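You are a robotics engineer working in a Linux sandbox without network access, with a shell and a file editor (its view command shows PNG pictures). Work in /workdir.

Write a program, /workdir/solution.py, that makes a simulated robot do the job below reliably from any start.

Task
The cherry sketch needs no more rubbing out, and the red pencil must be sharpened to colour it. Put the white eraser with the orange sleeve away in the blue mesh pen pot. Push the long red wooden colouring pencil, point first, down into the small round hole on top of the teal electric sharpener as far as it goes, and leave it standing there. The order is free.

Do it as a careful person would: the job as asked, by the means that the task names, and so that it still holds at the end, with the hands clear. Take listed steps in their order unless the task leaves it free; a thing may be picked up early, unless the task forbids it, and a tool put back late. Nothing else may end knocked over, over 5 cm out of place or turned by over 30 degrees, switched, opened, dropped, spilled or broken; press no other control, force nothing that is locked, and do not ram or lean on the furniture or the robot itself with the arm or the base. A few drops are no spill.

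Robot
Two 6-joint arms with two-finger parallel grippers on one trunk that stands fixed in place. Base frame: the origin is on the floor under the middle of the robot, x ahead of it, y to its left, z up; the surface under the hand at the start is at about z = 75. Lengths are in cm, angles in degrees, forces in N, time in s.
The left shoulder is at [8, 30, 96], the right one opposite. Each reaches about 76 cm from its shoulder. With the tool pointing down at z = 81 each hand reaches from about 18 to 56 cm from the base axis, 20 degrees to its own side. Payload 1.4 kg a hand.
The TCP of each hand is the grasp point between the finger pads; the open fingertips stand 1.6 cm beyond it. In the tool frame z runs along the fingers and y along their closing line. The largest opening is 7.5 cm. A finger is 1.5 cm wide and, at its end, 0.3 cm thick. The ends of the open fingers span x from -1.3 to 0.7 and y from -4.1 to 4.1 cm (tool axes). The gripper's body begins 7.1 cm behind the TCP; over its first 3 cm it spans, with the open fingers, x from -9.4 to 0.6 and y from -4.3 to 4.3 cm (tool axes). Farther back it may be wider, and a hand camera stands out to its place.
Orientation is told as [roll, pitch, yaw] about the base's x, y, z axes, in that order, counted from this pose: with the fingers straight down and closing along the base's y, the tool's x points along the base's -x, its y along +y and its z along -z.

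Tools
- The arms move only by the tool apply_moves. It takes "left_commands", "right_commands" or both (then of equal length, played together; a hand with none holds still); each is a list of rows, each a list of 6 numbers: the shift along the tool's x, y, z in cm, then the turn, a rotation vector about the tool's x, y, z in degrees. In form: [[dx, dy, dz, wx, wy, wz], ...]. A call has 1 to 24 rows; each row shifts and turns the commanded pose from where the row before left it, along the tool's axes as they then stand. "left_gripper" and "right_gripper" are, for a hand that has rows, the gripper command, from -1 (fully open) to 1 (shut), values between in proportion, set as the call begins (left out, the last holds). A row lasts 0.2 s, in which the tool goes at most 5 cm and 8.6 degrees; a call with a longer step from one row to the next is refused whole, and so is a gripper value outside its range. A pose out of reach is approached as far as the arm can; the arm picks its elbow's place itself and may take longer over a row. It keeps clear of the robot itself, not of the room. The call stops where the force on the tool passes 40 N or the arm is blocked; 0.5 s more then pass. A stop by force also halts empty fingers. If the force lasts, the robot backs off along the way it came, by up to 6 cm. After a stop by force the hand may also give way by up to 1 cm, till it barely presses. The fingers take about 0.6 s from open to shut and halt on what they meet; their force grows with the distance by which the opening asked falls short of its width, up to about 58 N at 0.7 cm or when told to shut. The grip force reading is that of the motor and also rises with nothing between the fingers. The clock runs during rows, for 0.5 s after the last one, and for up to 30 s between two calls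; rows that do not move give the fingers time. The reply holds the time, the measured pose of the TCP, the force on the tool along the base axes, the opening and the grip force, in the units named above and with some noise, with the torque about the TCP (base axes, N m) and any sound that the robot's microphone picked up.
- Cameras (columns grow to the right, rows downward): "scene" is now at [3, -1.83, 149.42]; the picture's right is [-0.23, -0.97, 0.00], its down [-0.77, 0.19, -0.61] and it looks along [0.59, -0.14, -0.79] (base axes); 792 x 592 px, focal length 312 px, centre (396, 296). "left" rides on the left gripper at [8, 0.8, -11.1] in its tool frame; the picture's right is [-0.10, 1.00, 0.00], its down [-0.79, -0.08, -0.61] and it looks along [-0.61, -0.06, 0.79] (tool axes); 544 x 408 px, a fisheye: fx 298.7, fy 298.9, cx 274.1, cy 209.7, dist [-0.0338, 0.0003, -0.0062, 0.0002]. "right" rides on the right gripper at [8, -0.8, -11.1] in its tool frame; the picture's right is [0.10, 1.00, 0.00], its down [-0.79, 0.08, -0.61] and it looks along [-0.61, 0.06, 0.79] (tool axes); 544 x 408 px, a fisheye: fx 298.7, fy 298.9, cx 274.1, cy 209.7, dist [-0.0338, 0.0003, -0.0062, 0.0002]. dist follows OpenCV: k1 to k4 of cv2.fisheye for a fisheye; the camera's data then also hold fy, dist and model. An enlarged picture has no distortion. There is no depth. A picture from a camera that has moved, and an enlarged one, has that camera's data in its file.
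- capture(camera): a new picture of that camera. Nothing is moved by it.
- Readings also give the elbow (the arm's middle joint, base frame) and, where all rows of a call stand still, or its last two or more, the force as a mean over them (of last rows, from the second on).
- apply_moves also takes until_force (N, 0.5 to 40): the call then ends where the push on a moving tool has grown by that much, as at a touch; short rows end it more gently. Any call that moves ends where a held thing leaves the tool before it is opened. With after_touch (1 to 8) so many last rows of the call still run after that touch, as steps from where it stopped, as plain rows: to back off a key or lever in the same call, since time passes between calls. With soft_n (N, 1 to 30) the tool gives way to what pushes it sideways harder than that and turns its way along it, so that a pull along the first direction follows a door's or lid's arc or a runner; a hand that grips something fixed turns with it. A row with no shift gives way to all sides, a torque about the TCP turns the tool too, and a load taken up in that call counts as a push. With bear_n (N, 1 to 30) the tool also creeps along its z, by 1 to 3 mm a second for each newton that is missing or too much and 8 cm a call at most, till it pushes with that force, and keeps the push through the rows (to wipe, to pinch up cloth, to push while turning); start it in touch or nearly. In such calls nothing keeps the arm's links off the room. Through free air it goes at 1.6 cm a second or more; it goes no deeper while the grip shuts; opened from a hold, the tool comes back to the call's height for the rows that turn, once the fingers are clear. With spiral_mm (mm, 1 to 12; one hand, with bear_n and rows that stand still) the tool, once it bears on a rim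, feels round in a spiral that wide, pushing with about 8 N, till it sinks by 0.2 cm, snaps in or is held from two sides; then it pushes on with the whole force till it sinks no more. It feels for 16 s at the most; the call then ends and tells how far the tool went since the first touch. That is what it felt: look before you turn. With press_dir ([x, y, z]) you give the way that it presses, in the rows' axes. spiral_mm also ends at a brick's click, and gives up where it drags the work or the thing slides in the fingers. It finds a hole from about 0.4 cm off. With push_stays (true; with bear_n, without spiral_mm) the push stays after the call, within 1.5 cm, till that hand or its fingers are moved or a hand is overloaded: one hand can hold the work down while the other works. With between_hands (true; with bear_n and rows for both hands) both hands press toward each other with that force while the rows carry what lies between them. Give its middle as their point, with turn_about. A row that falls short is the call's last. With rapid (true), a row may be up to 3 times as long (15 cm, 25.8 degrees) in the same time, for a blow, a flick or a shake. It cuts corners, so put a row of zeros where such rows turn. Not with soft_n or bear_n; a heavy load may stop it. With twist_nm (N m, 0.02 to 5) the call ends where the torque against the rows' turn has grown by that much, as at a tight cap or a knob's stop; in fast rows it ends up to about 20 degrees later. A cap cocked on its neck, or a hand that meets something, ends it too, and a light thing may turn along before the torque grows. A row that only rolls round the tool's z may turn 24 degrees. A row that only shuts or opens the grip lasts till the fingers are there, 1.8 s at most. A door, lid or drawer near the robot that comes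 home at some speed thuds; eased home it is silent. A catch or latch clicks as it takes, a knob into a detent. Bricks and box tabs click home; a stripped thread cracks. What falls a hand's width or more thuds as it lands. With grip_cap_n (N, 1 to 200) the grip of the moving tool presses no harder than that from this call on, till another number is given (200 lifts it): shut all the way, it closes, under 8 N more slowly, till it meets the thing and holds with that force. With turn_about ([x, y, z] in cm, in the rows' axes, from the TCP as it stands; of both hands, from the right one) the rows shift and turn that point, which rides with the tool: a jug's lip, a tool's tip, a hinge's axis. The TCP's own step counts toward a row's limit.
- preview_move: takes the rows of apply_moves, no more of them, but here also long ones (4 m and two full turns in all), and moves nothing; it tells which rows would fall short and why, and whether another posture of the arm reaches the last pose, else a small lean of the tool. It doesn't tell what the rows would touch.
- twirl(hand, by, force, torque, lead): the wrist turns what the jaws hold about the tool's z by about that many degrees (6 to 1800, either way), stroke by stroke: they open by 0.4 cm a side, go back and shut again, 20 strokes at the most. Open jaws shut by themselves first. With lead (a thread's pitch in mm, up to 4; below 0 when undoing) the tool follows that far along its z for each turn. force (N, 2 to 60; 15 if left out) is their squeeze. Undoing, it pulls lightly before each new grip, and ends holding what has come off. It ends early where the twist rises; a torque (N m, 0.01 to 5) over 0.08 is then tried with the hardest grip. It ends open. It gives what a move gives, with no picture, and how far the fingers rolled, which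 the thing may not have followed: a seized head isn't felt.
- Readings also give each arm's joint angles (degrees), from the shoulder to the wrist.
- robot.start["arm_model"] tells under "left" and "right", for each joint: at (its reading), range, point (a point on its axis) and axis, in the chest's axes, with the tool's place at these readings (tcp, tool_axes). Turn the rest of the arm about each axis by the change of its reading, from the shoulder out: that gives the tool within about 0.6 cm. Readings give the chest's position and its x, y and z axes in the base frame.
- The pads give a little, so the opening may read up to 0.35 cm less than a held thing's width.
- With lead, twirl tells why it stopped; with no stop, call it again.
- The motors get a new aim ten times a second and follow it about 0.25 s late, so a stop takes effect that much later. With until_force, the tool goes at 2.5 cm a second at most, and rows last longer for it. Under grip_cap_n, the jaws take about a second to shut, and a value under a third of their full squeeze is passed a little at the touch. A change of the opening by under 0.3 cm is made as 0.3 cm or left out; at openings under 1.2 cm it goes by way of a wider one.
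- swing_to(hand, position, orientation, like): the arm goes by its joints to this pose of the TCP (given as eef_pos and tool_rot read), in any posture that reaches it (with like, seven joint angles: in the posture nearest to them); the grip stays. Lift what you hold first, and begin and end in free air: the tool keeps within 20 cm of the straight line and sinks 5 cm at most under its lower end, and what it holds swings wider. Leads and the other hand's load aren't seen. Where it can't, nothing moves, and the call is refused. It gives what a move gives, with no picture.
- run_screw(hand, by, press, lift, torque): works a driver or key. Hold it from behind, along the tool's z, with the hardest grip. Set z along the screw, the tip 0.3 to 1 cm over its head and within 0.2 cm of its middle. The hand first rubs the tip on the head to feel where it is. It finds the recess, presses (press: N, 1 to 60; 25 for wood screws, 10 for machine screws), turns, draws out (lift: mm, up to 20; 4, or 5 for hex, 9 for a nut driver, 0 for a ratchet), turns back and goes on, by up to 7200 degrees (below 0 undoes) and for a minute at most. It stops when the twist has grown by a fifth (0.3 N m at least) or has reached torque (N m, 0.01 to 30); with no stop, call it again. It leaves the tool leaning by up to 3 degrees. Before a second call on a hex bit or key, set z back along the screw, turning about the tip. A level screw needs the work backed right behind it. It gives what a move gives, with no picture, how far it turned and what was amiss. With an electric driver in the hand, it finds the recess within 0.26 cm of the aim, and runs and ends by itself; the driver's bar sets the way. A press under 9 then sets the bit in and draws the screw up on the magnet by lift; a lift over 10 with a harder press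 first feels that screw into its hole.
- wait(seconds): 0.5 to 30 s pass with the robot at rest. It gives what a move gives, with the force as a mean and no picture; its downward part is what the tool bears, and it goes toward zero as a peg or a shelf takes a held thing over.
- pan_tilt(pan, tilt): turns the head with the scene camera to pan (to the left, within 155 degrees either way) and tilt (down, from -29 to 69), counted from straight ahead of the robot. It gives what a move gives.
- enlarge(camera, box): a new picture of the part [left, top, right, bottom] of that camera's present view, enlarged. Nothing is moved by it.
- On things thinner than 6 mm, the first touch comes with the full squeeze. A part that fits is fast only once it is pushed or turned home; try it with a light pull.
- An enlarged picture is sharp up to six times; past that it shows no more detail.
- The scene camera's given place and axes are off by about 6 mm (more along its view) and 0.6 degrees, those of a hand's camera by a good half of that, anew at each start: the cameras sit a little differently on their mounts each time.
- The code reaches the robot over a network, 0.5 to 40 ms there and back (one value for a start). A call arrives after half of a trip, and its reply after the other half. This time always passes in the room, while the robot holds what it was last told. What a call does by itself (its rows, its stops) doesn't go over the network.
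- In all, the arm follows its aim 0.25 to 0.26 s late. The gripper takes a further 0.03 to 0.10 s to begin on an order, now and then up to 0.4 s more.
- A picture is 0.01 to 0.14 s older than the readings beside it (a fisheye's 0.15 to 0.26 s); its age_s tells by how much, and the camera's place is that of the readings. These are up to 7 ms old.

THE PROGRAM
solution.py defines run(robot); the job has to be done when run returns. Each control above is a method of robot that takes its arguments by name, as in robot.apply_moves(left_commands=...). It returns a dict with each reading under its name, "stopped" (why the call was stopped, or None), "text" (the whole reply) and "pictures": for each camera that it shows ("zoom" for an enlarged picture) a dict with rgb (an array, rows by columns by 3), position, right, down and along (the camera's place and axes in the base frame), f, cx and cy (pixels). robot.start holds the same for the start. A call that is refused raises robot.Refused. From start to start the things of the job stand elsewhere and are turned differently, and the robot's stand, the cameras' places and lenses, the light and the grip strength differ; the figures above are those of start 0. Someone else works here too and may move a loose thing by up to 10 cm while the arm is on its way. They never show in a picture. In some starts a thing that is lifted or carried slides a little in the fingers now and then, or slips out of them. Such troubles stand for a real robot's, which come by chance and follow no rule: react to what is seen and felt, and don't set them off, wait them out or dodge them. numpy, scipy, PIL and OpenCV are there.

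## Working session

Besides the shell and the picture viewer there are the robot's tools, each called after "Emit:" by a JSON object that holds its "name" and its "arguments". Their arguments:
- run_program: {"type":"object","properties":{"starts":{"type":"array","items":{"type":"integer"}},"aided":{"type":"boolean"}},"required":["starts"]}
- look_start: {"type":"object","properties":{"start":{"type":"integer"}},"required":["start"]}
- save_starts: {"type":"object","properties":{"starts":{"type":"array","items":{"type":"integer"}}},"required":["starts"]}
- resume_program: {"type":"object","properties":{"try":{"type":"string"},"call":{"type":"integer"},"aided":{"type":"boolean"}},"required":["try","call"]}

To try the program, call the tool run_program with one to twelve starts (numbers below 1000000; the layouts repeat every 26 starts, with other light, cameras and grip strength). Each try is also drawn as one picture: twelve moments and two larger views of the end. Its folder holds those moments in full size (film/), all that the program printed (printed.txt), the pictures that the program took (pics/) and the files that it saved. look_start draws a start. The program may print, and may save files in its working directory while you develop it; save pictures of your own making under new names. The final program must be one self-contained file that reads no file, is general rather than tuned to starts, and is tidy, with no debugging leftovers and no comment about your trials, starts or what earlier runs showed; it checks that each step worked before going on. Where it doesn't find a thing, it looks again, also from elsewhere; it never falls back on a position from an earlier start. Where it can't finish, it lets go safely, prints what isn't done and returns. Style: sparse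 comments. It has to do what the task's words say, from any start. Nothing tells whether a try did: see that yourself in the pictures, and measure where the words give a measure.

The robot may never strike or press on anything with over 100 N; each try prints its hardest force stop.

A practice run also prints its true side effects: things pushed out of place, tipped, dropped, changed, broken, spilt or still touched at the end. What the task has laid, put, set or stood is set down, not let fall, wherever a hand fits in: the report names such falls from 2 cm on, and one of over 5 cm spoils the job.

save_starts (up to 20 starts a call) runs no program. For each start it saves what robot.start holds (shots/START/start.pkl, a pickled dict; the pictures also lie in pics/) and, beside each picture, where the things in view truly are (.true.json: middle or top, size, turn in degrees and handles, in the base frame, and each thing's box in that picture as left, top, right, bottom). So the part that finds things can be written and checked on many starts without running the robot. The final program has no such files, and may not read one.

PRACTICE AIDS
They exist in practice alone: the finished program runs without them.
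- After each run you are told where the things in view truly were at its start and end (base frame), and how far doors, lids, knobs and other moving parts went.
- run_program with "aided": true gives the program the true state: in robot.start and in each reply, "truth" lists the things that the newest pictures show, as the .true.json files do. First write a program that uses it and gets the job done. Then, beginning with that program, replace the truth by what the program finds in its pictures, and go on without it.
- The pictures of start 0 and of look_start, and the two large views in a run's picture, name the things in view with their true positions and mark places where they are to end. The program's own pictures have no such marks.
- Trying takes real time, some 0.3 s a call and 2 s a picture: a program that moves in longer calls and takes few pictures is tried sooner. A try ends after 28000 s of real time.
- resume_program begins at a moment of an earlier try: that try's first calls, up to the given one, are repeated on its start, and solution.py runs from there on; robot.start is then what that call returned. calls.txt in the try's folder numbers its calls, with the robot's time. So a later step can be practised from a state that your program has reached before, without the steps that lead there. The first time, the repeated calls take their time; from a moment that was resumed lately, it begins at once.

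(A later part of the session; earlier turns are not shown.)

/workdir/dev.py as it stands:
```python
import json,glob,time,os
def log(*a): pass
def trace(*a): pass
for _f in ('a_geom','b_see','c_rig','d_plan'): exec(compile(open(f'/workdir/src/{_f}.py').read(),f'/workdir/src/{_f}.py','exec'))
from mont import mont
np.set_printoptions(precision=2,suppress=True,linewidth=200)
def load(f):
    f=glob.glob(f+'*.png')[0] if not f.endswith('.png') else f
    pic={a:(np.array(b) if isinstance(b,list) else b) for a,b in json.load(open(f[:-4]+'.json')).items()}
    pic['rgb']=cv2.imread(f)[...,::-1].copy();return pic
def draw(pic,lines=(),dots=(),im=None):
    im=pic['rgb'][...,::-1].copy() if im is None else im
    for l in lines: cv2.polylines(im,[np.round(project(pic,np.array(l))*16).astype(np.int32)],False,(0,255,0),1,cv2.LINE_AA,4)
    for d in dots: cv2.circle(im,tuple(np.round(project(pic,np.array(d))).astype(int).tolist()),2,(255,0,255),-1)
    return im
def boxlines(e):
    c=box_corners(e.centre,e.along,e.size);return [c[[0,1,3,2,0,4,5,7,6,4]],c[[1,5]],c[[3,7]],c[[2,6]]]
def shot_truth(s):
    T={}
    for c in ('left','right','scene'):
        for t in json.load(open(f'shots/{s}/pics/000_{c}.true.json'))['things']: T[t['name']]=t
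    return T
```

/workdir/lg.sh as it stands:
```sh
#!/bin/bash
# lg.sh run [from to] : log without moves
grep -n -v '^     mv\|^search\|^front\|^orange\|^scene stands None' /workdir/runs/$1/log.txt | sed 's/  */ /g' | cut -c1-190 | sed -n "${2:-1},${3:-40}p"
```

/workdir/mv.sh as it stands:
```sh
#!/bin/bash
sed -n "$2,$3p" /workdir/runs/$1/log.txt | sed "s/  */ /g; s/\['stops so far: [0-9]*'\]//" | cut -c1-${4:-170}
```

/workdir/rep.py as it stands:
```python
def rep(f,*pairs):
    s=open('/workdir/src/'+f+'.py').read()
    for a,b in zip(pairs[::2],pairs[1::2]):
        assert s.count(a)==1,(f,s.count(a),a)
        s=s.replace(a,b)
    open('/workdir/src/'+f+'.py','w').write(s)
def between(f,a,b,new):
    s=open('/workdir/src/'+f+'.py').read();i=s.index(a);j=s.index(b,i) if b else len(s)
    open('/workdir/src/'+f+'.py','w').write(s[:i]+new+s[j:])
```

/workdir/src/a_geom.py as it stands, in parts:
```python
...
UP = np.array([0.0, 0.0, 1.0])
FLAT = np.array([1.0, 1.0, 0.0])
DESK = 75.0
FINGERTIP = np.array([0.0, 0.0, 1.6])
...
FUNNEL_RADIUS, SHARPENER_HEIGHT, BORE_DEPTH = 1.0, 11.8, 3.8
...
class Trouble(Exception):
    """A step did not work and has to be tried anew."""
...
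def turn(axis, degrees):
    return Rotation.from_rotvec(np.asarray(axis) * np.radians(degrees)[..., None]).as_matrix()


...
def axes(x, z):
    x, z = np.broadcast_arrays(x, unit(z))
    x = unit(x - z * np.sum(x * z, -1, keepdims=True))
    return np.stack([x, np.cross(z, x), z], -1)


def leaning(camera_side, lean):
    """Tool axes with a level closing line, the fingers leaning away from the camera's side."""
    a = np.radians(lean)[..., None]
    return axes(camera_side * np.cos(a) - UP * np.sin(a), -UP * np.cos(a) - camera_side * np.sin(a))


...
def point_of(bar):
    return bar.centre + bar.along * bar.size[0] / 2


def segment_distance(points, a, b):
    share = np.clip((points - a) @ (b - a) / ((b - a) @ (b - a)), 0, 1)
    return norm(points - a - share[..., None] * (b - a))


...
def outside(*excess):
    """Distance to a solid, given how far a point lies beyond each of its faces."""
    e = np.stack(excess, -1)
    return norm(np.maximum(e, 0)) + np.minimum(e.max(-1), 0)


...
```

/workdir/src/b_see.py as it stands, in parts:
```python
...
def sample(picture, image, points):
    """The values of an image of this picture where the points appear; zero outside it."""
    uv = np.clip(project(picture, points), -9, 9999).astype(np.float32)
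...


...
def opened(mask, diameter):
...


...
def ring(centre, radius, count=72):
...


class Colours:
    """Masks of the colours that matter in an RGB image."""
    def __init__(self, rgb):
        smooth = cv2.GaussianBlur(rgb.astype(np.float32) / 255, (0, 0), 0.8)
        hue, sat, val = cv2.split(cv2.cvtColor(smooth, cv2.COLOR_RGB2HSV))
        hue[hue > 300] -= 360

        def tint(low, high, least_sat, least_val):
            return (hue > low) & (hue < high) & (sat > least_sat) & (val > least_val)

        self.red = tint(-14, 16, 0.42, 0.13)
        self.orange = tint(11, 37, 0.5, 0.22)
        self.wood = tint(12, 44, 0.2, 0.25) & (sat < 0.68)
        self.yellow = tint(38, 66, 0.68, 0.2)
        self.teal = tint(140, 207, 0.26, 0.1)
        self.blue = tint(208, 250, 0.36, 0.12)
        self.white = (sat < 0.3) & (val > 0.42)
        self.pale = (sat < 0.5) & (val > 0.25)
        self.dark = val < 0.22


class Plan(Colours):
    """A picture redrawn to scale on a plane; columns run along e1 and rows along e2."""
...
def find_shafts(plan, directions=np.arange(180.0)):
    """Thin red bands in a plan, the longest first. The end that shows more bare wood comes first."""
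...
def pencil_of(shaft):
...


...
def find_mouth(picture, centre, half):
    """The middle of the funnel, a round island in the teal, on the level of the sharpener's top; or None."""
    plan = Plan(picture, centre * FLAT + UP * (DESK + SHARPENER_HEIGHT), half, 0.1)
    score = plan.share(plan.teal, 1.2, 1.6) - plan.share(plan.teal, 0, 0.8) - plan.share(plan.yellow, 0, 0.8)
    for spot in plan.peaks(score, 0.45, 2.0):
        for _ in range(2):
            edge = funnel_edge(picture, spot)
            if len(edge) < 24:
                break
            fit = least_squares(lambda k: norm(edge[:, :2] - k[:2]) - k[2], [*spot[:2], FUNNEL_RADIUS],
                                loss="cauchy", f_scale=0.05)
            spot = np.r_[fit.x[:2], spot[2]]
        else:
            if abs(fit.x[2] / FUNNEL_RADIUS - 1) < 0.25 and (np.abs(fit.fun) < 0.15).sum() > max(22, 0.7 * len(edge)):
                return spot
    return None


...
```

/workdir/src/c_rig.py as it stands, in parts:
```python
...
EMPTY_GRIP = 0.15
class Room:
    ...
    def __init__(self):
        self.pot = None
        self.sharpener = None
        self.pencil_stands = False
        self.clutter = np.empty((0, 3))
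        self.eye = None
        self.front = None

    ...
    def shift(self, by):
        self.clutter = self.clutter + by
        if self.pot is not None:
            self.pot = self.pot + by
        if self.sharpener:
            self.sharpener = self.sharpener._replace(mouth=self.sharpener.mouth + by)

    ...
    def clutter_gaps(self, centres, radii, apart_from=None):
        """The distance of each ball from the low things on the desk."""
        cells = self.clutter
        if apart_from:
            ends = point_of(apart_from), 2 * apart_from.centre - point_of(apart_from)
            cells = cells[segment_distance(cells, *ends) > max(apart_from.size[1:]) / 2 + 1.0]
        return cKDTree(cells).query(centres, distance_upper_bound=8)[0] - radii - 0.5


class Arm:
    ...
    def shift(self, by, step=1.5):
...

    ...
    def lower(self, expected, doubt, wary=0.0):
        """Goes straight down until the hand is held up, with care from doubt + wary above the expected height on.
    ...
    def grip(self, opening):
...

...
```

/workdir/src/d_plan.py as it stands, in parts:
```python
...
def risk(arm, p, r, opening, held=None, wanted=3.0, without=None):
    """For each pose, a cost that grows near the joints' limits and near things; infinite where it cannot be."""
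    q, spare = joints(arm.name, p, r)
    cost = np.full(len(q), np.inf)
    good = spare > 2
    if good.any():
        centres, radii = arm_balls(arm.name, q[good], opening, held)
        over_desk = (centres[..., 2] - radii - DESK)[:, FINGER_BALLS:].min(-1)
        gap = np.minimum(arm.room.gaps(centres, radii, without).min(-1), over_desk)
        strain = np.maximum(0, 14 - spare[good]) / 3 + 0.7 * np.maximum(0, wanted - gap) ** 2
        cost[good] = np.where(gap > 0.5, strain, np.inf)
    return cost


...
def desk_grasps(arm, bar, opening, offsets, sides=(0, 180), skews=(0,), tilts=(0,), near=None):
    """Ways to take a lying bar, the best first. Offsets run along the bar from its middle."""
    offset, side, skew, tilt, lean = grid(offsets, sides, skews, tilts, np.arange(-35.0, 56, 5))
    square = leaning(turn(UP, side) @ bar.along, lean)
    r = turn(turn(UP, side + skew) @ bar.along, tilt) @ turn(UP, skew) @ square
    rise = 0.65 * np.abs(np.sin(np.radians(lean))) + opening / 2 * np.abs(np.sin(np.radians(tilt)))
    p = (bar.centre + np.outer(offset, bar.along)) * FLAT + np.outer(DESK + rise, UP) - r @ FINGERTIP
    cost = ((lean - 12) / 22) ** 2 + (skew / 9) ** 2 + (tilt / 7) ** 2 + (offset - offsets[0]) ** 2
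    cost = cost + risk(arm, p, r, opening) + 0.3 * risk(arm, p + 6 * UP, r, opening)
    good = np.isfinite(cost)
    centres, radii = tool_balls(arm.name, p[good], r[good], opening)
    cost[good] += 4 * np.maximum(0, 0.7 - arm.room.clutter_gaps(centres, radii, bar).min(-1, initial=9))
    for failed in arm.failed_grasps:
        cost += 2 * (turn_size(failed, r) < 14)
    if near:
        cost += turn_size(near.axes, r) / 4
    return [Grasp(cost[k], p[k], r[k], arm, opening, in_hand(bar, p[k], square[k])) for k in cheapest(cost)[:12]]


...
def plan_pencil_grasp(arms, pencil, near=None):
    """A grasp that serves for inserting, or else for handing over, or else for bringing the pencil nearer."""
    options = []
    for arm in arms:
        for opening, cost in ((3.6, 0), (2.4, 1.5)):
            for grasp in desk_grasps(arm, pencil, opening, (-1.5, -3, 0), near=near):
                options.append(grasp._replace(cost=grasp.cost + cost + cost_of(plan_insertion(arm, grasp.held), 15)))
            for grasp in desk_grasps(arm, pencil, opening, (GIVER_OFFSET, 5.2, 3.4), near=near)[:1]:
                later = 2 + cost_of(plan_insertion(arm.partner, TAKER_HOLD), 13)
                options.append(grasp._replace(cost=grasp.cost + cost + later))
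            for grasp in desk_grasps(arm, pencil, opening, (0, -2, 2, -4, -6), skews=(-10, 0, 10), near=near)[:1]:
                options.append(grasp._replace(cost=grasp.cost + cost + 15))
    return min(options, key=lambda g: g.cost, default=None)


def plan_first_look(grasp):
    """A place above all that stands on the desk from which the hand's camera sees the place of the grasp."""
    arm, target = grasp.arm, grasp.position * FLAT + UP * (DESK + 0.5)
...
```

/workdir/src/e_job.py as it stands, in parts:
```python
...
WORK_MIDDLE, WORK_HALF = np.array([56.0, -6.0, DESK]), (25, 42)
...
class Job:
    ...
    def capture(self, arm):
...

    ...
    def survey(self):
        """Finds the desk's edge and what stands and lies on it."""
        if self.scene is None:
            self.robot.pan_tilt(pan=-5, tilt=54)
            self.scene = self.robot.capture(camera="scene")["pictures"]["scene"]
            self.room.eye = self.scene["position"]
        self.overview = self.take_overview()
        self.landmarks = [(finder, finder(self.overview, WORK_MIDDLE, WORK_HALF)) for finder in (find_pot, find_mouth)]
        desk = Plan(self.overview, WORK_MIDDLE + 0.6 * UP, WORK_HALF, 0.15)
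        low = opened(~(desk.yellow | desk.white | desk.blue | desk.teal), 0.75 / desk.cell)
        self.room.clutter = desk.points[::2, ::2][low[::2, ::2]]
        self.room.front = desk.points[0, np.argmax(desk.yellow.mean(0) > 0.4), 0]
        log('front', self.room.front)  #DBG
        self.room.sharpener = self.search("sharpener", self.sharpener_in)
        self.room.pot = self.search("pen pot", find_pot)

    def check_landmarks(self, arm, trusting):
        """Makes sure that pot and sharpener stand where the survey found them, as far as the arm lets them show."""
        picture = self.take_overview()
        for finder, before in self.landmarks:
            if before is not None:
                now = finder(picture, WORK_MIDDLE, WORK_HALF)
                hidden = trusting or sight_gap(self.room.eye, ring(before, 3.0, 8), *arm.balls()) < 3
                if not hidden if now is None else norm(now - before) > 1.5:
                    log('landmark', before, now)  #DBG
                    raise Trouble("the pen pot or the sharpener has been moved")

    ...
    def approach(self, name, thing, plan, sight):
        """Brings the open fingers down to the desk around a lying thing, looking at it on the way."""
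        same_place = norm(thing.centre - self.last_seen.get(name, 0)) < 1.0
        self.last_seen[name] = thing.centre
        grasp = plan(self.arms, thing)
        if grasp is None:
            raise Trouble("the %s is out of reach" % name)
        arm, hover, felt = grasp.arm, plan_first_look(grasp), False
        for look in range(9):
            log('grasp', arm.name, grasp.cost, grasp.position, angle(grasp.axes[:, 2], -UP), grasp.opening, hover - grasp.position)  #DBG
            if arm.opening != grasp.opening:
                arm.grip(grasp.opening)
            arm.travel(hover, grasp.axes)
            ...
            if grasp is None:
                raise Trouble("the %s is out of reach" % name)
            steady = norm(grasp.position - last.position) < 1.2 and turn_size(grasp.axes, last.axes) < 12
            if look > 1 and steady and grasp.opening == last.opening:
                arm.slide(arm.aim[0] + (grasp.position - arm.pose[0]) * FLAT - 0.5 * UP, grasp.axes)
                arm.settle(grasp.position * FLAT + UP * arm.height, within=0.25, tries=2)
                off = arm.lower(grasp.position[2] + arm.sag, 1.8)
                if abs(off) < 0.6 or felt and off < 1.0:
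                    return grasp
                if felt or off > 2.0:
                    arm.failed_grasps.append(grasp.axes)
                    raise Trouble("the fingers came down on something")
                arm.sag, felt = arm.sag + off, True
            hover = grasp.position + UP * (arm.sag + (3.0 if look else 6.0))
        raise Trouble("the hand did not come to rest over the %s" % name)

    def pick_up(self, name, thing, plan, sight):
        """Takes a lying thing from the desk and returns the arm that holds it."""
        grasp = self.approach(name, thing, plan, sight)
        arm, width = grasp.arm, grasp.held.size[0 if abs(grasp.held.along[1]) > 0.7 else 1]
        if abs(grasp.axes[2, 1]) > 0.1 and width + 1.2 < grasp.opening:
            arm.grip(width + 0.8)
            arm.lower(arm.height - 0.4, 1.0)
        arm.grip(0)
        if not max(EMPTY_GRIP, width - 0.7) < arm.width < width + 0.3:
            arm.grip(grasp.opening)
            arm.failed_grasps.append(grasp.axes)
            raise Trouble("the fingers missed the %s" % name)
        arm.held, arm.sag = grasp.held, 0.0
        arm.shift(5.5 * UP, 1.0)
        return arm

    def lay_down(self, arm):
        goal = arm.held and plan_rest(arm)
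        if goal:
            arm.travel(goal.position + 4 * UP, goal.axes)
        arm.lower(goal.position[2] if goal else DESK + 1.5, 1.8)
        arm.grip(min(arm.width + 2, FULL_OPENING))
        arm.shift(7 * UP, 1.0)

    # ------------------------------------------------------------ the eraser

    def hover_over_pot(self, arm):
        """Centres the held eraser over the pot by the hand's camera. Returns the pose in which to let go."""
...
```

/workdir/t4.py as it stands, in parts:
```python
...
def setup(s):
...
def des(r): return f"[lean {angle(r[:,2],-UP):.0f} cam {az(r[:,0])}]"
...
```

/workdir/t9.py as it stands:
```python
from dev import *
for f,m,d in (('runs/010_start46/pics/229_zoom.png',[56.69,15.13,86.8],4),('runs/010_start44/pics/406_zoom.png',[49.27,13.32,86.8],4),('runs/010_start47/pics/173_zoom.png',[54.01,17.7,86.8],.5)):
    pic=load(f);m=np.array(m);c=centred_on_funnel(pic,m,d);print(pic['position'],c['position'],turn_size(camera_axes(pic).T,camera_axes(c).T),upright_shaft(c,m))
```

View /tmp/m.png

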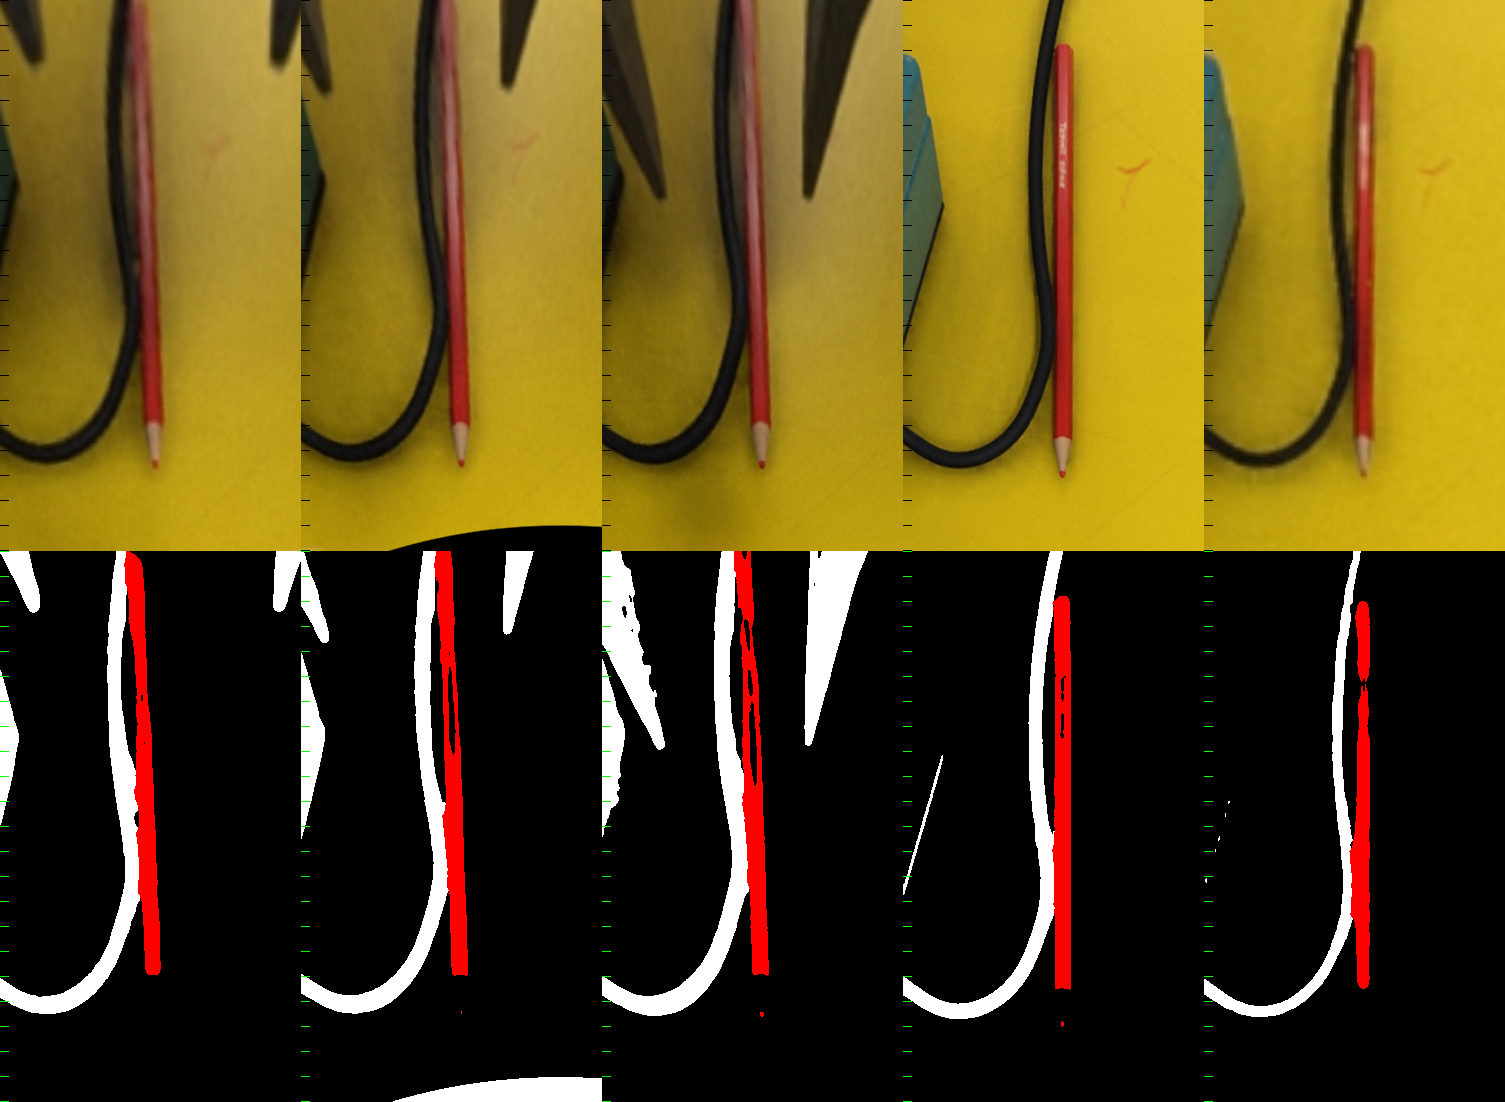

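```bash
cd /workdir && ls runs/006_start6; grep -n "inhand" runs/006_start6/log.txt | sed 's/  */ /g' | cut -c1-210 | sed -n '14,26p'; echo; grep -n "landmark" runs/016_*/log.txt; grep -n "stopped in" runs/016_start44/log.txt | cut -c1-330; for s in 43 44; do n=$(grep -n "pencil may have" runs/016_start$s/log.txt | head -1 | cut -d: -f1); ./mv.sh 016_start$s $((n-6)) $n 170; done
```

```text
calls.txt
film
film.png
log.txt
pics
printed.txt
solution.py

runs/016_start44/log.txt:21:landmark [51.00 -22.04 84.83] [46.53 -25.65 84.81]
runs/016_start44/log.txt:106:landmark [49.27 13.32 86.80] [65.43 -16.88 86.80]
runs/016_start47/log.txt:104:landmark [54.02 17.69 86.80] [64.75 -4.10 86.80]
43:     mv r 48.10 at [51.74 -7.31 77.63] err [0.26 0.35 0.54] 0.40 F [2.8, 1.3, 0.1] w 5.50 stopped in row 3 (right hand): the force on the tool passed its limit at 40 N (the readings are from after the stop); the commanded pose is now the measured one ['stops so far: 1, the hardest at 40 N', 'stopped in row 3 (right hand): the
 pencil? ([46.00 -0.84 75.40 61.60 -0.80 75.40] 0.65 15.50 [1.00 -0.50])
search pencil [56.00 -6.00 75.00] [52.85 -0.82 75.40]@-180
grasp right 2.13 [48.00 -0.83 76.73] 20.00 3.60 [-4.00 -0.01 11.00]
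 mv r 149.10 at [36.48 -46.23 93.69] err [-0.12 0.04 -0.32] 0.60 F [3.4, -1.9, 0.9] w 3.56 
 mv r 152.90 at [43.92 -1.10 87.91] err [-0.08 -0.26 0.18] 0.50 F [-3.1, -3.4, -0.7] w 3.56 
 sight pencil ([44.81 -4.18 75.40 57.30 -3.85 75.40] 0.50 10.50 [1.00 0.79])
TROUBLE the pencil may have been moved
 pencil? ([41.20 3.01 75.40 56.85 3.18 75.40] 0.65 15.60 [1.00 -0.50])
search pencil [56.00 -6.00 75.00] [48.05 3.09 75.40]@-179
grasp right 3.23 [42.83 3.03 76.68] 35.00 3.60 [-9.00 -0.10 11.00]
 mv r 93.10 at [36.92 -46.22 93.81] err [0.32 0.05 -0.20] 0.70 F [3.0, -1.4, 1.2] w 3.55 ['stops so far: 1, the hardest at 40 N'] 
 mv r 97.10 at [33.90 2.85 88.07] err [0.07 -0.08 0.39] 0.60 F [0.5, -1.8, 1.3] w 3.55 ['stops so far: 1, the hardest at 40 N'] 
 sight pencil ([42.79 6.83 75.40 54.54 6.48 75.40] 0.60 11.35 [1.00 1.00])
TROUBLE the pencil may have been moved
```

```bash
cd /workdir && ./lg.sh 016_start43 1 60 | grep -v "pencil\|upright\|align" | cut -c1-130
```

```text
1:TRUE pen pot [53.70 -21.70 79.90] 0 2.00 [39.60 29.87 94.99]
2:TRUE electric [56.70 16.30 80.90] 0 2.00 [39.60 29.87 94.99]
3:TRUE eraser [65.40 -9.10 75.60] 0 2.00 [39.60 29.87 94.99]
4:TRUE blunt co [53.40 -2.00 75.40] 90 2.00 [39.60 29.87 94.99]
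13: eraser? [64.87 -8.82 75.60] [64.84 -7.84 75.58]@92 0.93
15:grasp right 10.97 [64.42 -8.93 77.22] 46.68 5.50 [-3.02 -8.32 12.00]
18: sight eraser [63.97 -8.99 74.26]@92 0.93
19:grasp right 9.65 [63.57 -10.09 77.22] 46.68 5.50 [0.00 0.00 6.00]
21: sight eraser [65.17 -9.41 73.99]@92 0.91
22:grasp right 11.68 [64.77 -10.51 77.22] 46.68 5.50 [0.00 0.00 3.00]
24: sight eraser [65.88 -9.65 74.02]@92 0.90
35: lower: off -1.49
36:grasp right 15.05 [65.32 -10.66 77.22] 46.68 5.50 [0.00 0.00 1.51]
39: sight eraser [65.97 -9.44 75.31]@92 0.91
48: lower: off -0.05
53: lower: off 0.30
54:TRUE eraser [66.60 -9.20 75.60] 0 moved 1.2 60.50 [65.85 -10.20 75.70]
57:TROUBLE the fingers missed the eraser
64: eraser? [75.61 -18.37 75.60] [75.54 -21.15 75.62]@-72 0.25
65: eraser? [65.76 -8.88 75.60] [66.09 -7.95 75.56]@74 0.93
67:grasp right 10.88 [65.50 -8.96 77.22] 46.68 5.50 [-2.54 -13.65 11.00]
69: sight eraser [65.40 -8.80 74.35]@74 0.93
70:grasp right 9.82 [64.82 -9.81 77.22] 46.68 5.50 [0.00 0.00 6.00]
72: sight eraser [66.29 -9.90 74.08]@74 0.91
73:grasp right 11.08 [65.72 -10.92 77.22] 46.68 5.50 [0.00 0.00 3.00]
75: sight eraser [66.95 -10.06 74.02]@73 0.91
85: lower: off -1.54
86:grasp right 12.01 [66.35 -11.06 77.22] 46.68 5.50 [0.00 0.00 1.46]
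88: sight eraser [67.30 -10.12 75.46]@72 0.91
98: lower: off 0.02
103: lower: off 0.02
104:TRUE eraser [67.10 -9.20 75.70] 10 moved 0.5 117.10 [67.35 -11.02 75.48]
108: held eraser [-0.16 0.15 2.80] [0.35 -0.27 1.95] [1.00 0.03 0.00] 0.78
109:pot [54.31 -22.59 84.83] [52.13 -22.42 84.53] 1.27 [54.07 -22.63 83.35] 20.00
111: held eraser [-0.02 0.36 2.97] [-0.16 0.00 2.80] [0.99 0.10 0.00] 0.71
112:pot [52.13 -22.42 84.53] [52.15 -22.06 84.34] 1.16 [51.43 -22.54 83.10] 15.00
120:TRUE pen pot [52.70 -21.60 79.90] 0 moved 1.0 135.50 [51.11 -22.25 83.91]
123:TRUE pen pot [52.30 -21.40 79.90] 0 moved 0.4 138.20 [51.09 -22.25 82.59]
124:TRUE eraser [51.80 -21.90 76.00] 0 moved 5.2 138.20 [51.09 -22.25 82.59]
140:grasp right 2.13 [48.00 -0.83 76.73] 20.00 3.60 [-4.00 -0.01 11.00]
153:grasp right 2.13 [48.00 -0.84 76.73] 20.00 3.60 [-4.00 -0.01 11.00]
156:grasp right 2.47 [46.84 -4.11 76.73] 20.00 3.60 [0.00 0.00 6.00]
159:grasp right 2.46 [47.35 -4.09 76.73] 20.00 3.60 [0.00 0.00 3.00]
171: lower: off -1.07
172:grasp right 2.17 [47.59 -3.94 76.73] 20.00 3.60 [0.00 0.00 1.93]
186: lower: off -0.02
187:TRUE blunt co [53.50 -2.30 75.40] 90 moved 0.3 193.50 [48.57 -3.99 75.63]
193: sight offered ([51.80 -8.93 85.63 60.96 0.15 96.71] 0.70 15.65 [0.94 -0.50]) 2.05 15.82 0.91
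196: sight offered ([50.88 -7.25 86.49 59.13 0.92 96.46] 0.65 13.90 [1.00 -0.50]) 0.15 15.20 1.01
```

```bash
cd /workdir && ./mv.sh 016_start43 47 57 170; echo; ./mv.sh 016_start43 112 125 200; echo; ./mv.sh 016_start44 32 50 150
```

```text
 mv r 54.10 at [65.66 -10.50 75.68] err [0.38 -0.07 1.16] 1.20 F [-7.5, -1.5, 4.5] w 5.49 
 lower: off -0.05
 mv r 55.70 at [65.58 -10.53 75.37] err [0.30 -0.10 0.85] 0.90 F [-2.3, -0.7, 1.3] w 2.91 
 mv r 56.80 at [65.55 -10.53 75.27] err [0.27 -0.10 1.45] 0.80 F [-0.9, -1.2, 3.3] w 2.91 
 mv r 58.00 at [65.54 -10.54 75.23] err [0.26 -0.11 2.11] 0.80 F [-9.3, -2.9, 6.1] w 2.91 
 mv r 58.90 at [65.54 -10.53 75.27] err [0.26 -0.10 0.84] 0.80 F [4.4, -0.2, 0.6] w 2.91 
 lower: off 0.30
TRUE eraser [66.60 -9.20 75.60] 0 moved 1.2 60.50 [65.85 -10.20 75.70]
 mv r 60.50 at [65.85 -10.20 75.70] err [0.57 0.23 1.27] 2.30 F [-1.7, -1.1, 1.9] w 0.00 
 mv r 62.40 at [66.09 -10.47 75.67] err [0.81 -0.04 1.24] 2.00 F [-2.4, -1.6, 1.8] w 5.49 
TROUBLE the fingers missed the eraser

pot [52.13 -22.42 84.53] [52.15 -22.06 84.34] 1.16 [51.43 -22.54 83.10] 15.00
 mv r 127.50 at [51.23 -22.26 89.91] err [-0.10 -0.25 -0.25] 0.50 F [3.8, 0.4, -0.1] w 1.77 true [51.7, -21.7, 88.4] 9.0 28 inhand [-0.14 0.47 -1.36]
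 mv r 128.60 at [51.52 -22.18 89.50] err [0.04 -0.22 0.34] 0.30 F [1.4, -0.7, 0.9] w 1.77 true [52.0, -21.6, 88.0] 9.0 27 inhand [-0.13 0.49 -1.37]
 mv r 129.80 at [51.49 -22.16 88.73] err [0.07 -0.20 0.57] 0.60 F [0.2, -0.8, 1.7] w 1.77 true [52.0, -21.6, 87.3] 9.0 27 inhand [-0.17 0.46 -1.43]
 mv r 130.90 at [51.47 -22.18 87.74] err [0.08 -0.20 0.58] 0.60 F [-0.4, -0.9, 0.4] w 1.77 true [52.0, -21.6, 86.3] 9.0 27 inhand [-0.19 0.48 -1.41]
 mv r 132.10 at [51.48 -22.20 86.71] err [0.11 -0.21 0.55] 0.60 F [0.5, 0.5, 0.8] w 1.77 true [52.0, -21.6, 85.3] 9.0 27 inhand [-0.19 0.5 -1.44]
 mv r 133.20 at [51.70 -22.11 86.02] err [0.35 -0.13 0.86] 1.20 F [4.4, -0.6, 2.9] w 1.77 true [52.2, -21.6, 84.6] 9.0 27 inhand [-0.14 0.41 -1.44]
 mv r 134.30 at [52.05 -22.06 85.37] err [0.88 -0.03 1.21] 2.60 F [2.1, -0.5, 3.3] w 1.77 true [52.7, -21.5, 84.1] 9.0 29 inhand [-0.3 0.44 -1.53]
TRUE pen pot [52.70 -21.60 79.90] 0 moved 1.0 135.50 [51.11 -22.25 83.91]
 mv r 135.50 at [51.11 -22.25 83.91] err [0.37 -0.13 0.75] 1.20 F [-0.3, -0.8, 1.8] w 1.77 true [51.7, -21.7, 82.6] 9.0 30 inhand [-0.26 0.44 -1.52]
 mv r 136.60 at [51.09 -22.21 82.60] err [0.11 -0.13 0.44] 0.40 F [-1.5, -0.2, 1.6] w 1.77 true [51.6, -21.7, 81.2] 9.0 31 inhand [-0.17 0.41 -1.46]
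TRUE pen pot [52.30 -21.40 79.90] 0 moved 0.4 138.20 [51.09 -22.25 82.59]
TRUE eraser [51.80 -21.90 76.00] 0 moved 5.2 138.20 [51.09 -22.25 82.59]
 mv r 138.20 at [51.09 -22.25 82.59] err [0.11 -0.17 0.43] 0.40 F [-1.6, -1.5, 1.2] w 2.76 

grasp right 1.87 [51.08 -8.49 76.73] 20.00 5.50 [-8.77 2.39 11.00]
 mv r 36.20 at [42.30 -6.18 88.11] err [-0.01 -0.08 0.38] 0.60 F [-3.2, -3.2, -0.2] w 5.50 
 sight eraser [52.34 -7.54 75.72]@-62 0.96
grasp right 5.27 [52.00 -7.11 76.73] 20.00 5.50 [0.00 0.00 6.00]
 mv r 40.00 at [51.75 -7.10 82.66] err [-0.25 0.01 -0.07] 0.30 F [-9.5, -5.6, -1.9] w 5.50 
 sight eraser [52.61 -7.67 75.67]@-62 0.95
grasp right 4.73 [52.28 -7.24 76.73] 20.00 5.50 [0.00 0.00 3.00]
 mv r 43.50 at [52.48 -6.92 80.60] err [0.20 0.32 0.87] 1.10 F [-1.6, -1.0, 1.0] w 5.50 
 sight eraser [52.15 -7.77 75.55]@-61 0.96
 mv r 46.00 at [51.21 -7.69 78.18] err [-0.41 -0.04 -1.05] 1.50 F [9.1, 4.7, -1.4] w 5.50 
 mv r 47.00 at [52.56 -6.97 80.32] err [0.34 0.33 1.09] 1.70 F [-2.0, -1.3, 1.5] w 5.50 
 mv r 48.10 at [51.74 -7.31 77.63] err [0.26 0.35 0.54] 0.40 F [2.8, 1.3, 0.1] w 5.50 stopped in row 3 (right hand): the force on the tool passed its 
 relax right [-0.05 0.01 -0.01]
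 mv r 50.00 at [51.90 -7.20 77.45] err [0.16 0.11 0.52] 0.60 F [-1.3, -1.1, 1.2] w 5.50 ['stops so far: 1, the hardest at 40 N'] 
 mv r 51.10 at [51.97 -7.14 77.35] err [0.36 0.23 1.12] 0.90 F [5.3, 3.6, 3.1] w 5.50 ['stops so far: 1, the hardest at 40 N'] 
 mv r 52.20 at [51.98 -7.17 77.26] err [0.37 0.20 1.73] 1.00 F [3.2, 3.4, 6.3] w 5.50 ['stops so far: 1, the hardest at 40 N'] 
 mv r 53.20 at [51.94 -7.19 77.35] err [0.33 0.18 0.89] 0.90 F [-2.0, -1.3, 2.7] w 5.50 ['stops so far: 1, the hardest at 40 N'] 
 lower: off 0.62
grasp right 3.83 [51.82 -7.34 76.73] 20.00 5.50 [0.00 0.00 3.62]
```

```bash
cd /workdir && grep -n " 4[0-9]\.[0-9] s" runs/016_start44/calls.txt | tr '\n' ';'; cat > solution.py <<'E'
import numpy as np,time
def show(tag,r):
    print(tag,r['clock'],r['right_eef_pos'],'F',r['right_force'],r['right_joint angles'],r['stopped'])
def run(robot):
    r=robot.start;show('start',r)
    for k in range(8):
        time.sleep(0.12);r=robot.capture(camera='left');
        if 'right_eef_pos' not in r: print(r.keys());break
        show('c',r)
    for k in range(3):
        r=robot.wait(seconds=0.5);show('wait',r)
E
```

```text
24:24 40.0 s apply_moves;25:25 40.0 s enlarge;26:26 40.4 s capture;27:27 40.5 s enlarge;28:28 43.5 s apply_moves;29:29 43.5 s capture;30:30 43.6 s enlarge;31:31 46.0 s apply_moves;32:32 47.0 s apply_moves;33:33 48.1 s apply_moves;34:34 48.9 s swing_to;
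```

Emit:
{"name": "resume_program", "arguments": {"try": "016_start44", "call": 28}}

```text
start 44: the program ran to its end; ended at 47 s after 4 calls; force stops 0; side effects: none; picture: runs/017_start44/film.png
truly, at the start (base frame, cm): eraser middle [51.4, -9.1, 75.6], turned -57.0 degrees; pen pot middle [50.9, -22.2, 79.9], turned -122.0 degrees; blunt colouring pencil middle [48.4, 3.0, 75.4], turned -90.0 degrees; sharpener's mouth top [49.7, 13.2, 83.0], turned 52.0 degrees; electric pencil sharpener middle [48.3, 14.3, 80.9], turned 52.0 degrees; shavings tray middle [50.8, 12.4, 77.7], turned 52.0 degrees; felt pen cap middle [66.1, -20.1, 75.6], turned -3.0 degrees; wine felt pen cap middle [67.5, -20.3, 75.6], turned 87.0 degrees; felt pen cap middle [68.9, -20.2, 75.6], turned -3.0 degrees; felt pen middle [66.4, -14.4, 75.6], turned -3.0 degrees; felt pen cap middle [70.2, -20.1, 75.6], turned -3.0 degrees; wine felt pen middle [67.8, -14.5, 75.6], turned 87.0 degrees; felt pen cap middle [71.8, -20.3, 75.6], turned -3.0 degrees; felt pen middle [69.2, -14.4, 75.6], turned -3.0 degrees; lime felt pen cap middle [73.1, -20.4, 75.6], turned -4.0 degrees; pencil sketch of cherries middle [73.5, 23.5, 75.0], its own corners [[62.5, 30.1, 75.0], [63.5, 15.4, 75.0], [84.5, 16.9, 75.0], [83.5, 31.6, 75.0]], 100% lying open
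truly, at the end (base frame, cm): eraser middle [51.4, -9.1, 75.6], turned -57.0 degrees; pen pot middle [46.3, -25.7, 79.9], turned -122.0 degrees; blunt colouring pencil middle [48.4, 3.0, 75.4], turned -90.0 degrees; sharpener's mouth top [49.7, 13.2, 83.0], turned 52.0 degrees; felt pen middle [66.4, -14.4, 75.6], turned -3.0 degrees; wine felt pen middle [67.8, -14.5, 75.6], turned 87.0 degrees; left table drawer middle [58.7, 0.0, 65.5], slid to 0.0 (shut 0.0, open 32.0); felt pen middle [69.2, -14.4, 75.6], turned -3.0 degrees; felt pen cap middle [66.1, -20.1, 75.6], turned -3.0 degrees; felt pen middle [70.6, -14.4, 75.6], turned -3.0 degrees; wine felt pen cap middle [67.5, -20.3, 75.6], turned 87.0 degrees; felt pen middle [72.1, -14.5, 75.6], turned -3.0 degrees; felt pen cap middle [68.9, -20.2, 75.6], turned -3.0 degrees; felt pen cap middle [70.2, -20.1, 75.6], turned -3.0 degrees; lime felt pen middle [73.5, -14.6, 75.6], turned -4.0 degrees; electric pencil sharpener middle [48.3, 14.3, 80.9], turned 52.0 degrees
truly, parts that move: left table drawer slides from 0 (shut) to 320 (open) mm: 0 at the start, 0 to 0 on the way, 0 at the end
start 43.5 [52.48, -6.89, 80.58] F [-0.7, -0.8, 1.1] [28.2, 63.6, 0.0, 46.3, 65.8, 109.9, 80.3] None
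dict_keys(['stopped', 'text', 'taken', 'pictures'])
wait 44.7 [52.47, -6.9, 80.57] F [-1.1, -0.6, 1.8] [28.2, 63.6, 0.0, 46.3, 65.8, 109.9, 80.3] None
wait 45.7 [52.47, -6.9, 80.56] F [-1.4, -0.4, 1.5] [28.2, 63.6, 0.0, 46.3, 65.8, 109.9, 80.3] None
wait 46.8 [52.47, -6.91, 80.55] F [-2.0, 0.5, 0.7] [28.2, 63.6, 0.0, 46.3, 65.8, 109.9, 80.3] None
```

```bash
cd /workdir && python3 - <<'E'
from rep import *
rep('a_geom','''def segment_distance''','''def bar_distance(points, bar):
    """How far the points lie from the bar's axis."""
    return segment_distance(points, point_of(bar), 2 * bar.centre - point_of(bar))


def segment_distance''')
rep('b_see','''        self.dark = val < 0.22
''','''        self.dark = val < 0.22
        self.black = (val < 0.3) & ~(self.red | self.teal | self.blue)
''',
'''            if abs(fit.x[2] / FUNNEL_RADIUS - 1) < 0.25 and (np.abs(fit.fun) < 0.15).sum() > max(22, 0.7 * len(edge)):
                return spot
''','''            round_edge = (np.abs(fit.fun) < 0.15).sum() > max(22, 0.7 * len(edge))
            around = Colours(sample(picture, picture["rgb"], np.array([ring(spot, r) for r in (1.5, 1.7, 1.9)])))
            if round_edge and abs(fit.x[2] / FUNNEL_RADIUS - 1) < 0.25 and around.teal.mean() > 0.6:
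                return spot
''')
rep('c_rig','''        self.clutter = np.empty((0, 3))
''','''        self.clutter = self.cord = np.empty((0, 3))
''','''        self.clutter = self.clutter + by
''','''        self.clutter, self.cord = self.clutter + by, self.cord + by
''','''            ends = point_of(apart_from), 2 * apart_from.centre - point_of(apart_from)
            cells = cells[segment_distance(cells, *ends) > max(apart_from.size[1:]) / 2 + 1.0]
        return cKDTree(cells).query(centres, distance_upper_bound=8)[0] - radii - 0.5
''','''            cells = cells[bar_distance(cells, apart_from) > max(apart_from.size[1:]) / 2 + 1.0]
        return cKDTree(cells).query(centres, distance_upper_bound=8)[0] - radii - 0.5

    def cord_near(self, bar, within):
        return self.cord[bar_distance(self.cord, bar) < within]

    def cord_gaps(self, bar, p, r, opening):
        """For poses at a bar, how far the cord keeps from the space that the closing fingers sweep."""
        x, y, z = np.moveaxis((self.cord_near(bar, 7) - p[:, None]) @ r, -1, 0)
        depth = FINGERTIP[2] - z
        gaps = outside(x - 0.7, -0.76 * (x + 0.7 + 0.85 * depth), np.abs(y) - opening / 2 - 0.4, -depth)
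        return gaps.min(-1, initial=9)
''')
rep('d_plan','''        strain = np.maximum(0, 14 - spare[good]) / 3 + 0.7 * np.maximum(0, wanted - gap) ** 2
        cost[good] = np.where(gap > 0.5, strain, np.inf)
''','''        strain = np.maximum(0, 14 - spare[good]) / 3 + np.maximum(0, 62 - q[good, 2]) / 8
        cost[good] = np.where(gap > 0.5, strain + 0.7 * np.maximum(0, wanted - gap) ** 2, np.inf)
''',
'''    square = leaning(turn(UP, side) @ bar.along, lean)
    r = turn(turn(UP, side + skew) @ bar.along, tilt) @ turn(UP, skew) @ square
    rise = 0.65 * np.abs(np.sin(np.radians(lean))) + opening / 2 * np.abs(np.sin(np.radians(tilt)))
    p = (bar.centre + np.outer(offset, bar.along)) * FLAT + np.outer(DESK + rise, UP) - r @ FINGERTIP
''','''    camera_side = turn(UP, side) @ bar.along
    square = leaning(camera_side, lean)
    r = turn(turn(UP, side + skew) @ bar.along, tilt) @ turn(UP, skew) @ square
    rise = 0.65 * np.abs(np.sin(np.radians(lean))) + opening / 2 * np.abs(np.sin(np.radians(tilt)))
    pads = camera_side * (0.018 * lean - 0.27)[:, None]
    p = (bar.centre + np.outer(offset, bar.along) - pads) * FLAT + np.outer(DESK + rise, UP) - r @ FINGERTIP
''',
'''    for failed in arm.failed_grasps:''','''    cost[good] += np.minimum(30 * np.maximum(0, 0.9 - arm.room.cord_gaps(bar, p[good], r[good], opening)) ** 2, 30)
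    for failed in arm.failed_grasps:''',
'''    """A grasp that serves for inserting, or else for handing over, or else for bringing the pencil nearer."""''',
'''    """A grasp that serves for inserting, or else for handing over, or else for bringing the pencil nearer.

    Where the cord leaves no room for one, the fingers only straddle an end of the pencil, and nothing is held.
    """''',
'''                options.append(grasp._replace(cost=grasp.cost + cost + 15))
''','''                options.append(grasp._replace(cost=grasp.cost + cost + 15))
        if len(arm.room.cord_near(pencil, 2.0)):
            for end in (7.8, -7.6):
                for grasp in desk_grasps(arm, pencil, 2.4, (end,), near=near)[:1]:
                    options.append(grasp._replace(cost=grasp.cost + 12, held=None))
''')
rep('e_job','''        self.room.front =''','''        thin = desk.black & ~opened(desk.black, 1.3 / desk.cell)
        self.room.cord = desk.points[opened(thin, 3)] - 0.3 * UP
        self.room.front =''',
'now = finder(picture, WORK_MIDDLE, WORK_HALF)','now = finder(picture, before, (16, 16))')
between('e_job','    def pick_up(','    def lay_down','''    def pick_up(self, name, thing, plan, sight):
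        """Takes a lying thing from the desk and returns the arm that holds it."""
        grasp, thing = self.approach(name, thing, plan, sight)
        arm = grasp.arm
        if grasp.held is None:
            across = np.cross(UP, thing.along)
            cord_side = np.sign(((self.room.cord_near(thing, 3.0) - thing.centre) @ across).sum())
            arm.shift(0.4 * UP - 5.5 * cord_side * across, 0.6)
            raise Trouble("the %s had first to be pushed clear of the cord" % name)
        width = grasp.held.size[0 if abs(grasp.held.along[1]) > 0.7 else 1]
        if abs(grasp.axes[2, 1]) > 0.1 and width + 1.2 < grasp.opening:
            arm.grip(width + 0.8)
            arm.lower(arm.height - 0.4, 1.0)
        arm.grip(0)
        if not max(EMPTY_GRIP, width - 0.7) < arm.width < width + 0.3:
            arm.grip(grasp.opening)
            arm.failed_grasps.append(grasp.axes)
            raise Trouble("the fingers missed the %s" % name)
        arm.held, arm.sag = grasp.held, 0.0
        crossing = self.room.cord_near(thing, 0.25)
        if len(crossing) > 4:
            way = thing.along * np.sign((grasp.position - crossing.mean(0)) @ thing.along)
            arm.shift(1.5 * UP + way * (((crossing - thing.centre) @ way).max() + thing.size[0] / 2 + 1.5), 0.8)
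        arm.shift(5.5 * UP, 1.0)
        return arm

''')
rep('e_job','''                    return grasp
''','''                    return grasp, thing
''','''around a lying thing, looking at it on the way."""''','''around a lying thing, looking at it on the way.

        Returns the grasp and the thing as last seen.
        """''')
E
cat > t13.py <<'E'
from t4 import *
import sys
exec(open('src/e_job.py').read().split('class Job')[0])
ims=[]
for d in sys.argv[1:]:
    s=int(d.split('start')[1])%26;pic=load(sorted(glob.glob(f'runs/{d}/pics/*_zoom.png'))[0])
    desk = Plan(pic, WORK_MIDDLE + 0.6 * UP, WORK_HALF, 0.15,-Y*0+X,Y)
    thin = desk.black & ~opened(desk.black, 1.3 / desk.cell);cord=opened(thin,3)
    im=sample(pic,pic['rgb'],desk.points)[...,::-1].copy();im[cord]=(255,0,255);ims.append(np.rot90(im,1)[:,::-1])
    L,R,room,e,pc=setup(s);room.cord=desk.points[cord]-0.3*UP
    sh=[x for x in find_shafts(Plan(pic,WORK_MIDDLE+0.4*UP,WORK_HALF,0.1)) if x.wood[0]>.3][0];pc=pencil_of(sh)
    g=plan_pencil_grasp([L,R],pc);print(d,s,pc.centre,g.arm.name,round(g.cost,1),g.opening,g.held and -g.held.centre@g.held.along,des(g.axes),room.cord_gaps(pc,g.position[None],g.axes[None],g.opening),len(room.cord_near(pc,.25)),find_mouth(pic,WORK_MIDDLE,WORK_HALF))
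mont_=np.vstack([np.hstack(ims[i:i+3]) for i in range(0,len(ims),3)]);cv2.imwrite('/tmp/m.png',mont_)
E
python3 t13.py 016_start49 006_start6 016_start44 016_start47 016_start48 016_start51 016_start43 016_start46 016_start50; python3 t9.py | cut -c1-60
```

```text
016_start49 23 [53.88  2.66 75.4 ] left 23.9 2.4 None [lean 35 cam 180] [0.3] 0 [53.73 12.31 86.8 ]
[50.45 -8.38 98.2 ] [51.07 -7.58 98.  ] 5.616917643851664 Sh
       [ 56.15,  15.26, 100.19]]), width=np.float64(0.75), s
[49.51 -9.37 97.44] [49.77 -9.52 97.07] 6.116139299487527 Sh
       [48.16, 13.3 , 98.26]]), width=np.float64(0.700000000
[  3.03  -0.66 149.22] [  3.45  -0.4  149.26] 0.290383311618
       [ 53.57,  18.94, 100.44]]), width=np.float64(0.8), seTraceback (most recent call last):
  File "/workdir/t13.py", line 11, in <module>
    sh=[x for x in find_shafts(Plan(pic,WORK_MIDDLE+0.4*UP,WORK_HALF,0.1)) if x.wood[0]>.3][0];pc=pencil_of(sh)
       ~~~~~~~~~~~~~~~~~~~~~~~~~~~~~~~~~~~~~~~~~~~~~~~~~~~~~~~~~~~~~~~~~~~~~~~~~~~~~~~~~~~~^^^
IndexError: list index out of range
```

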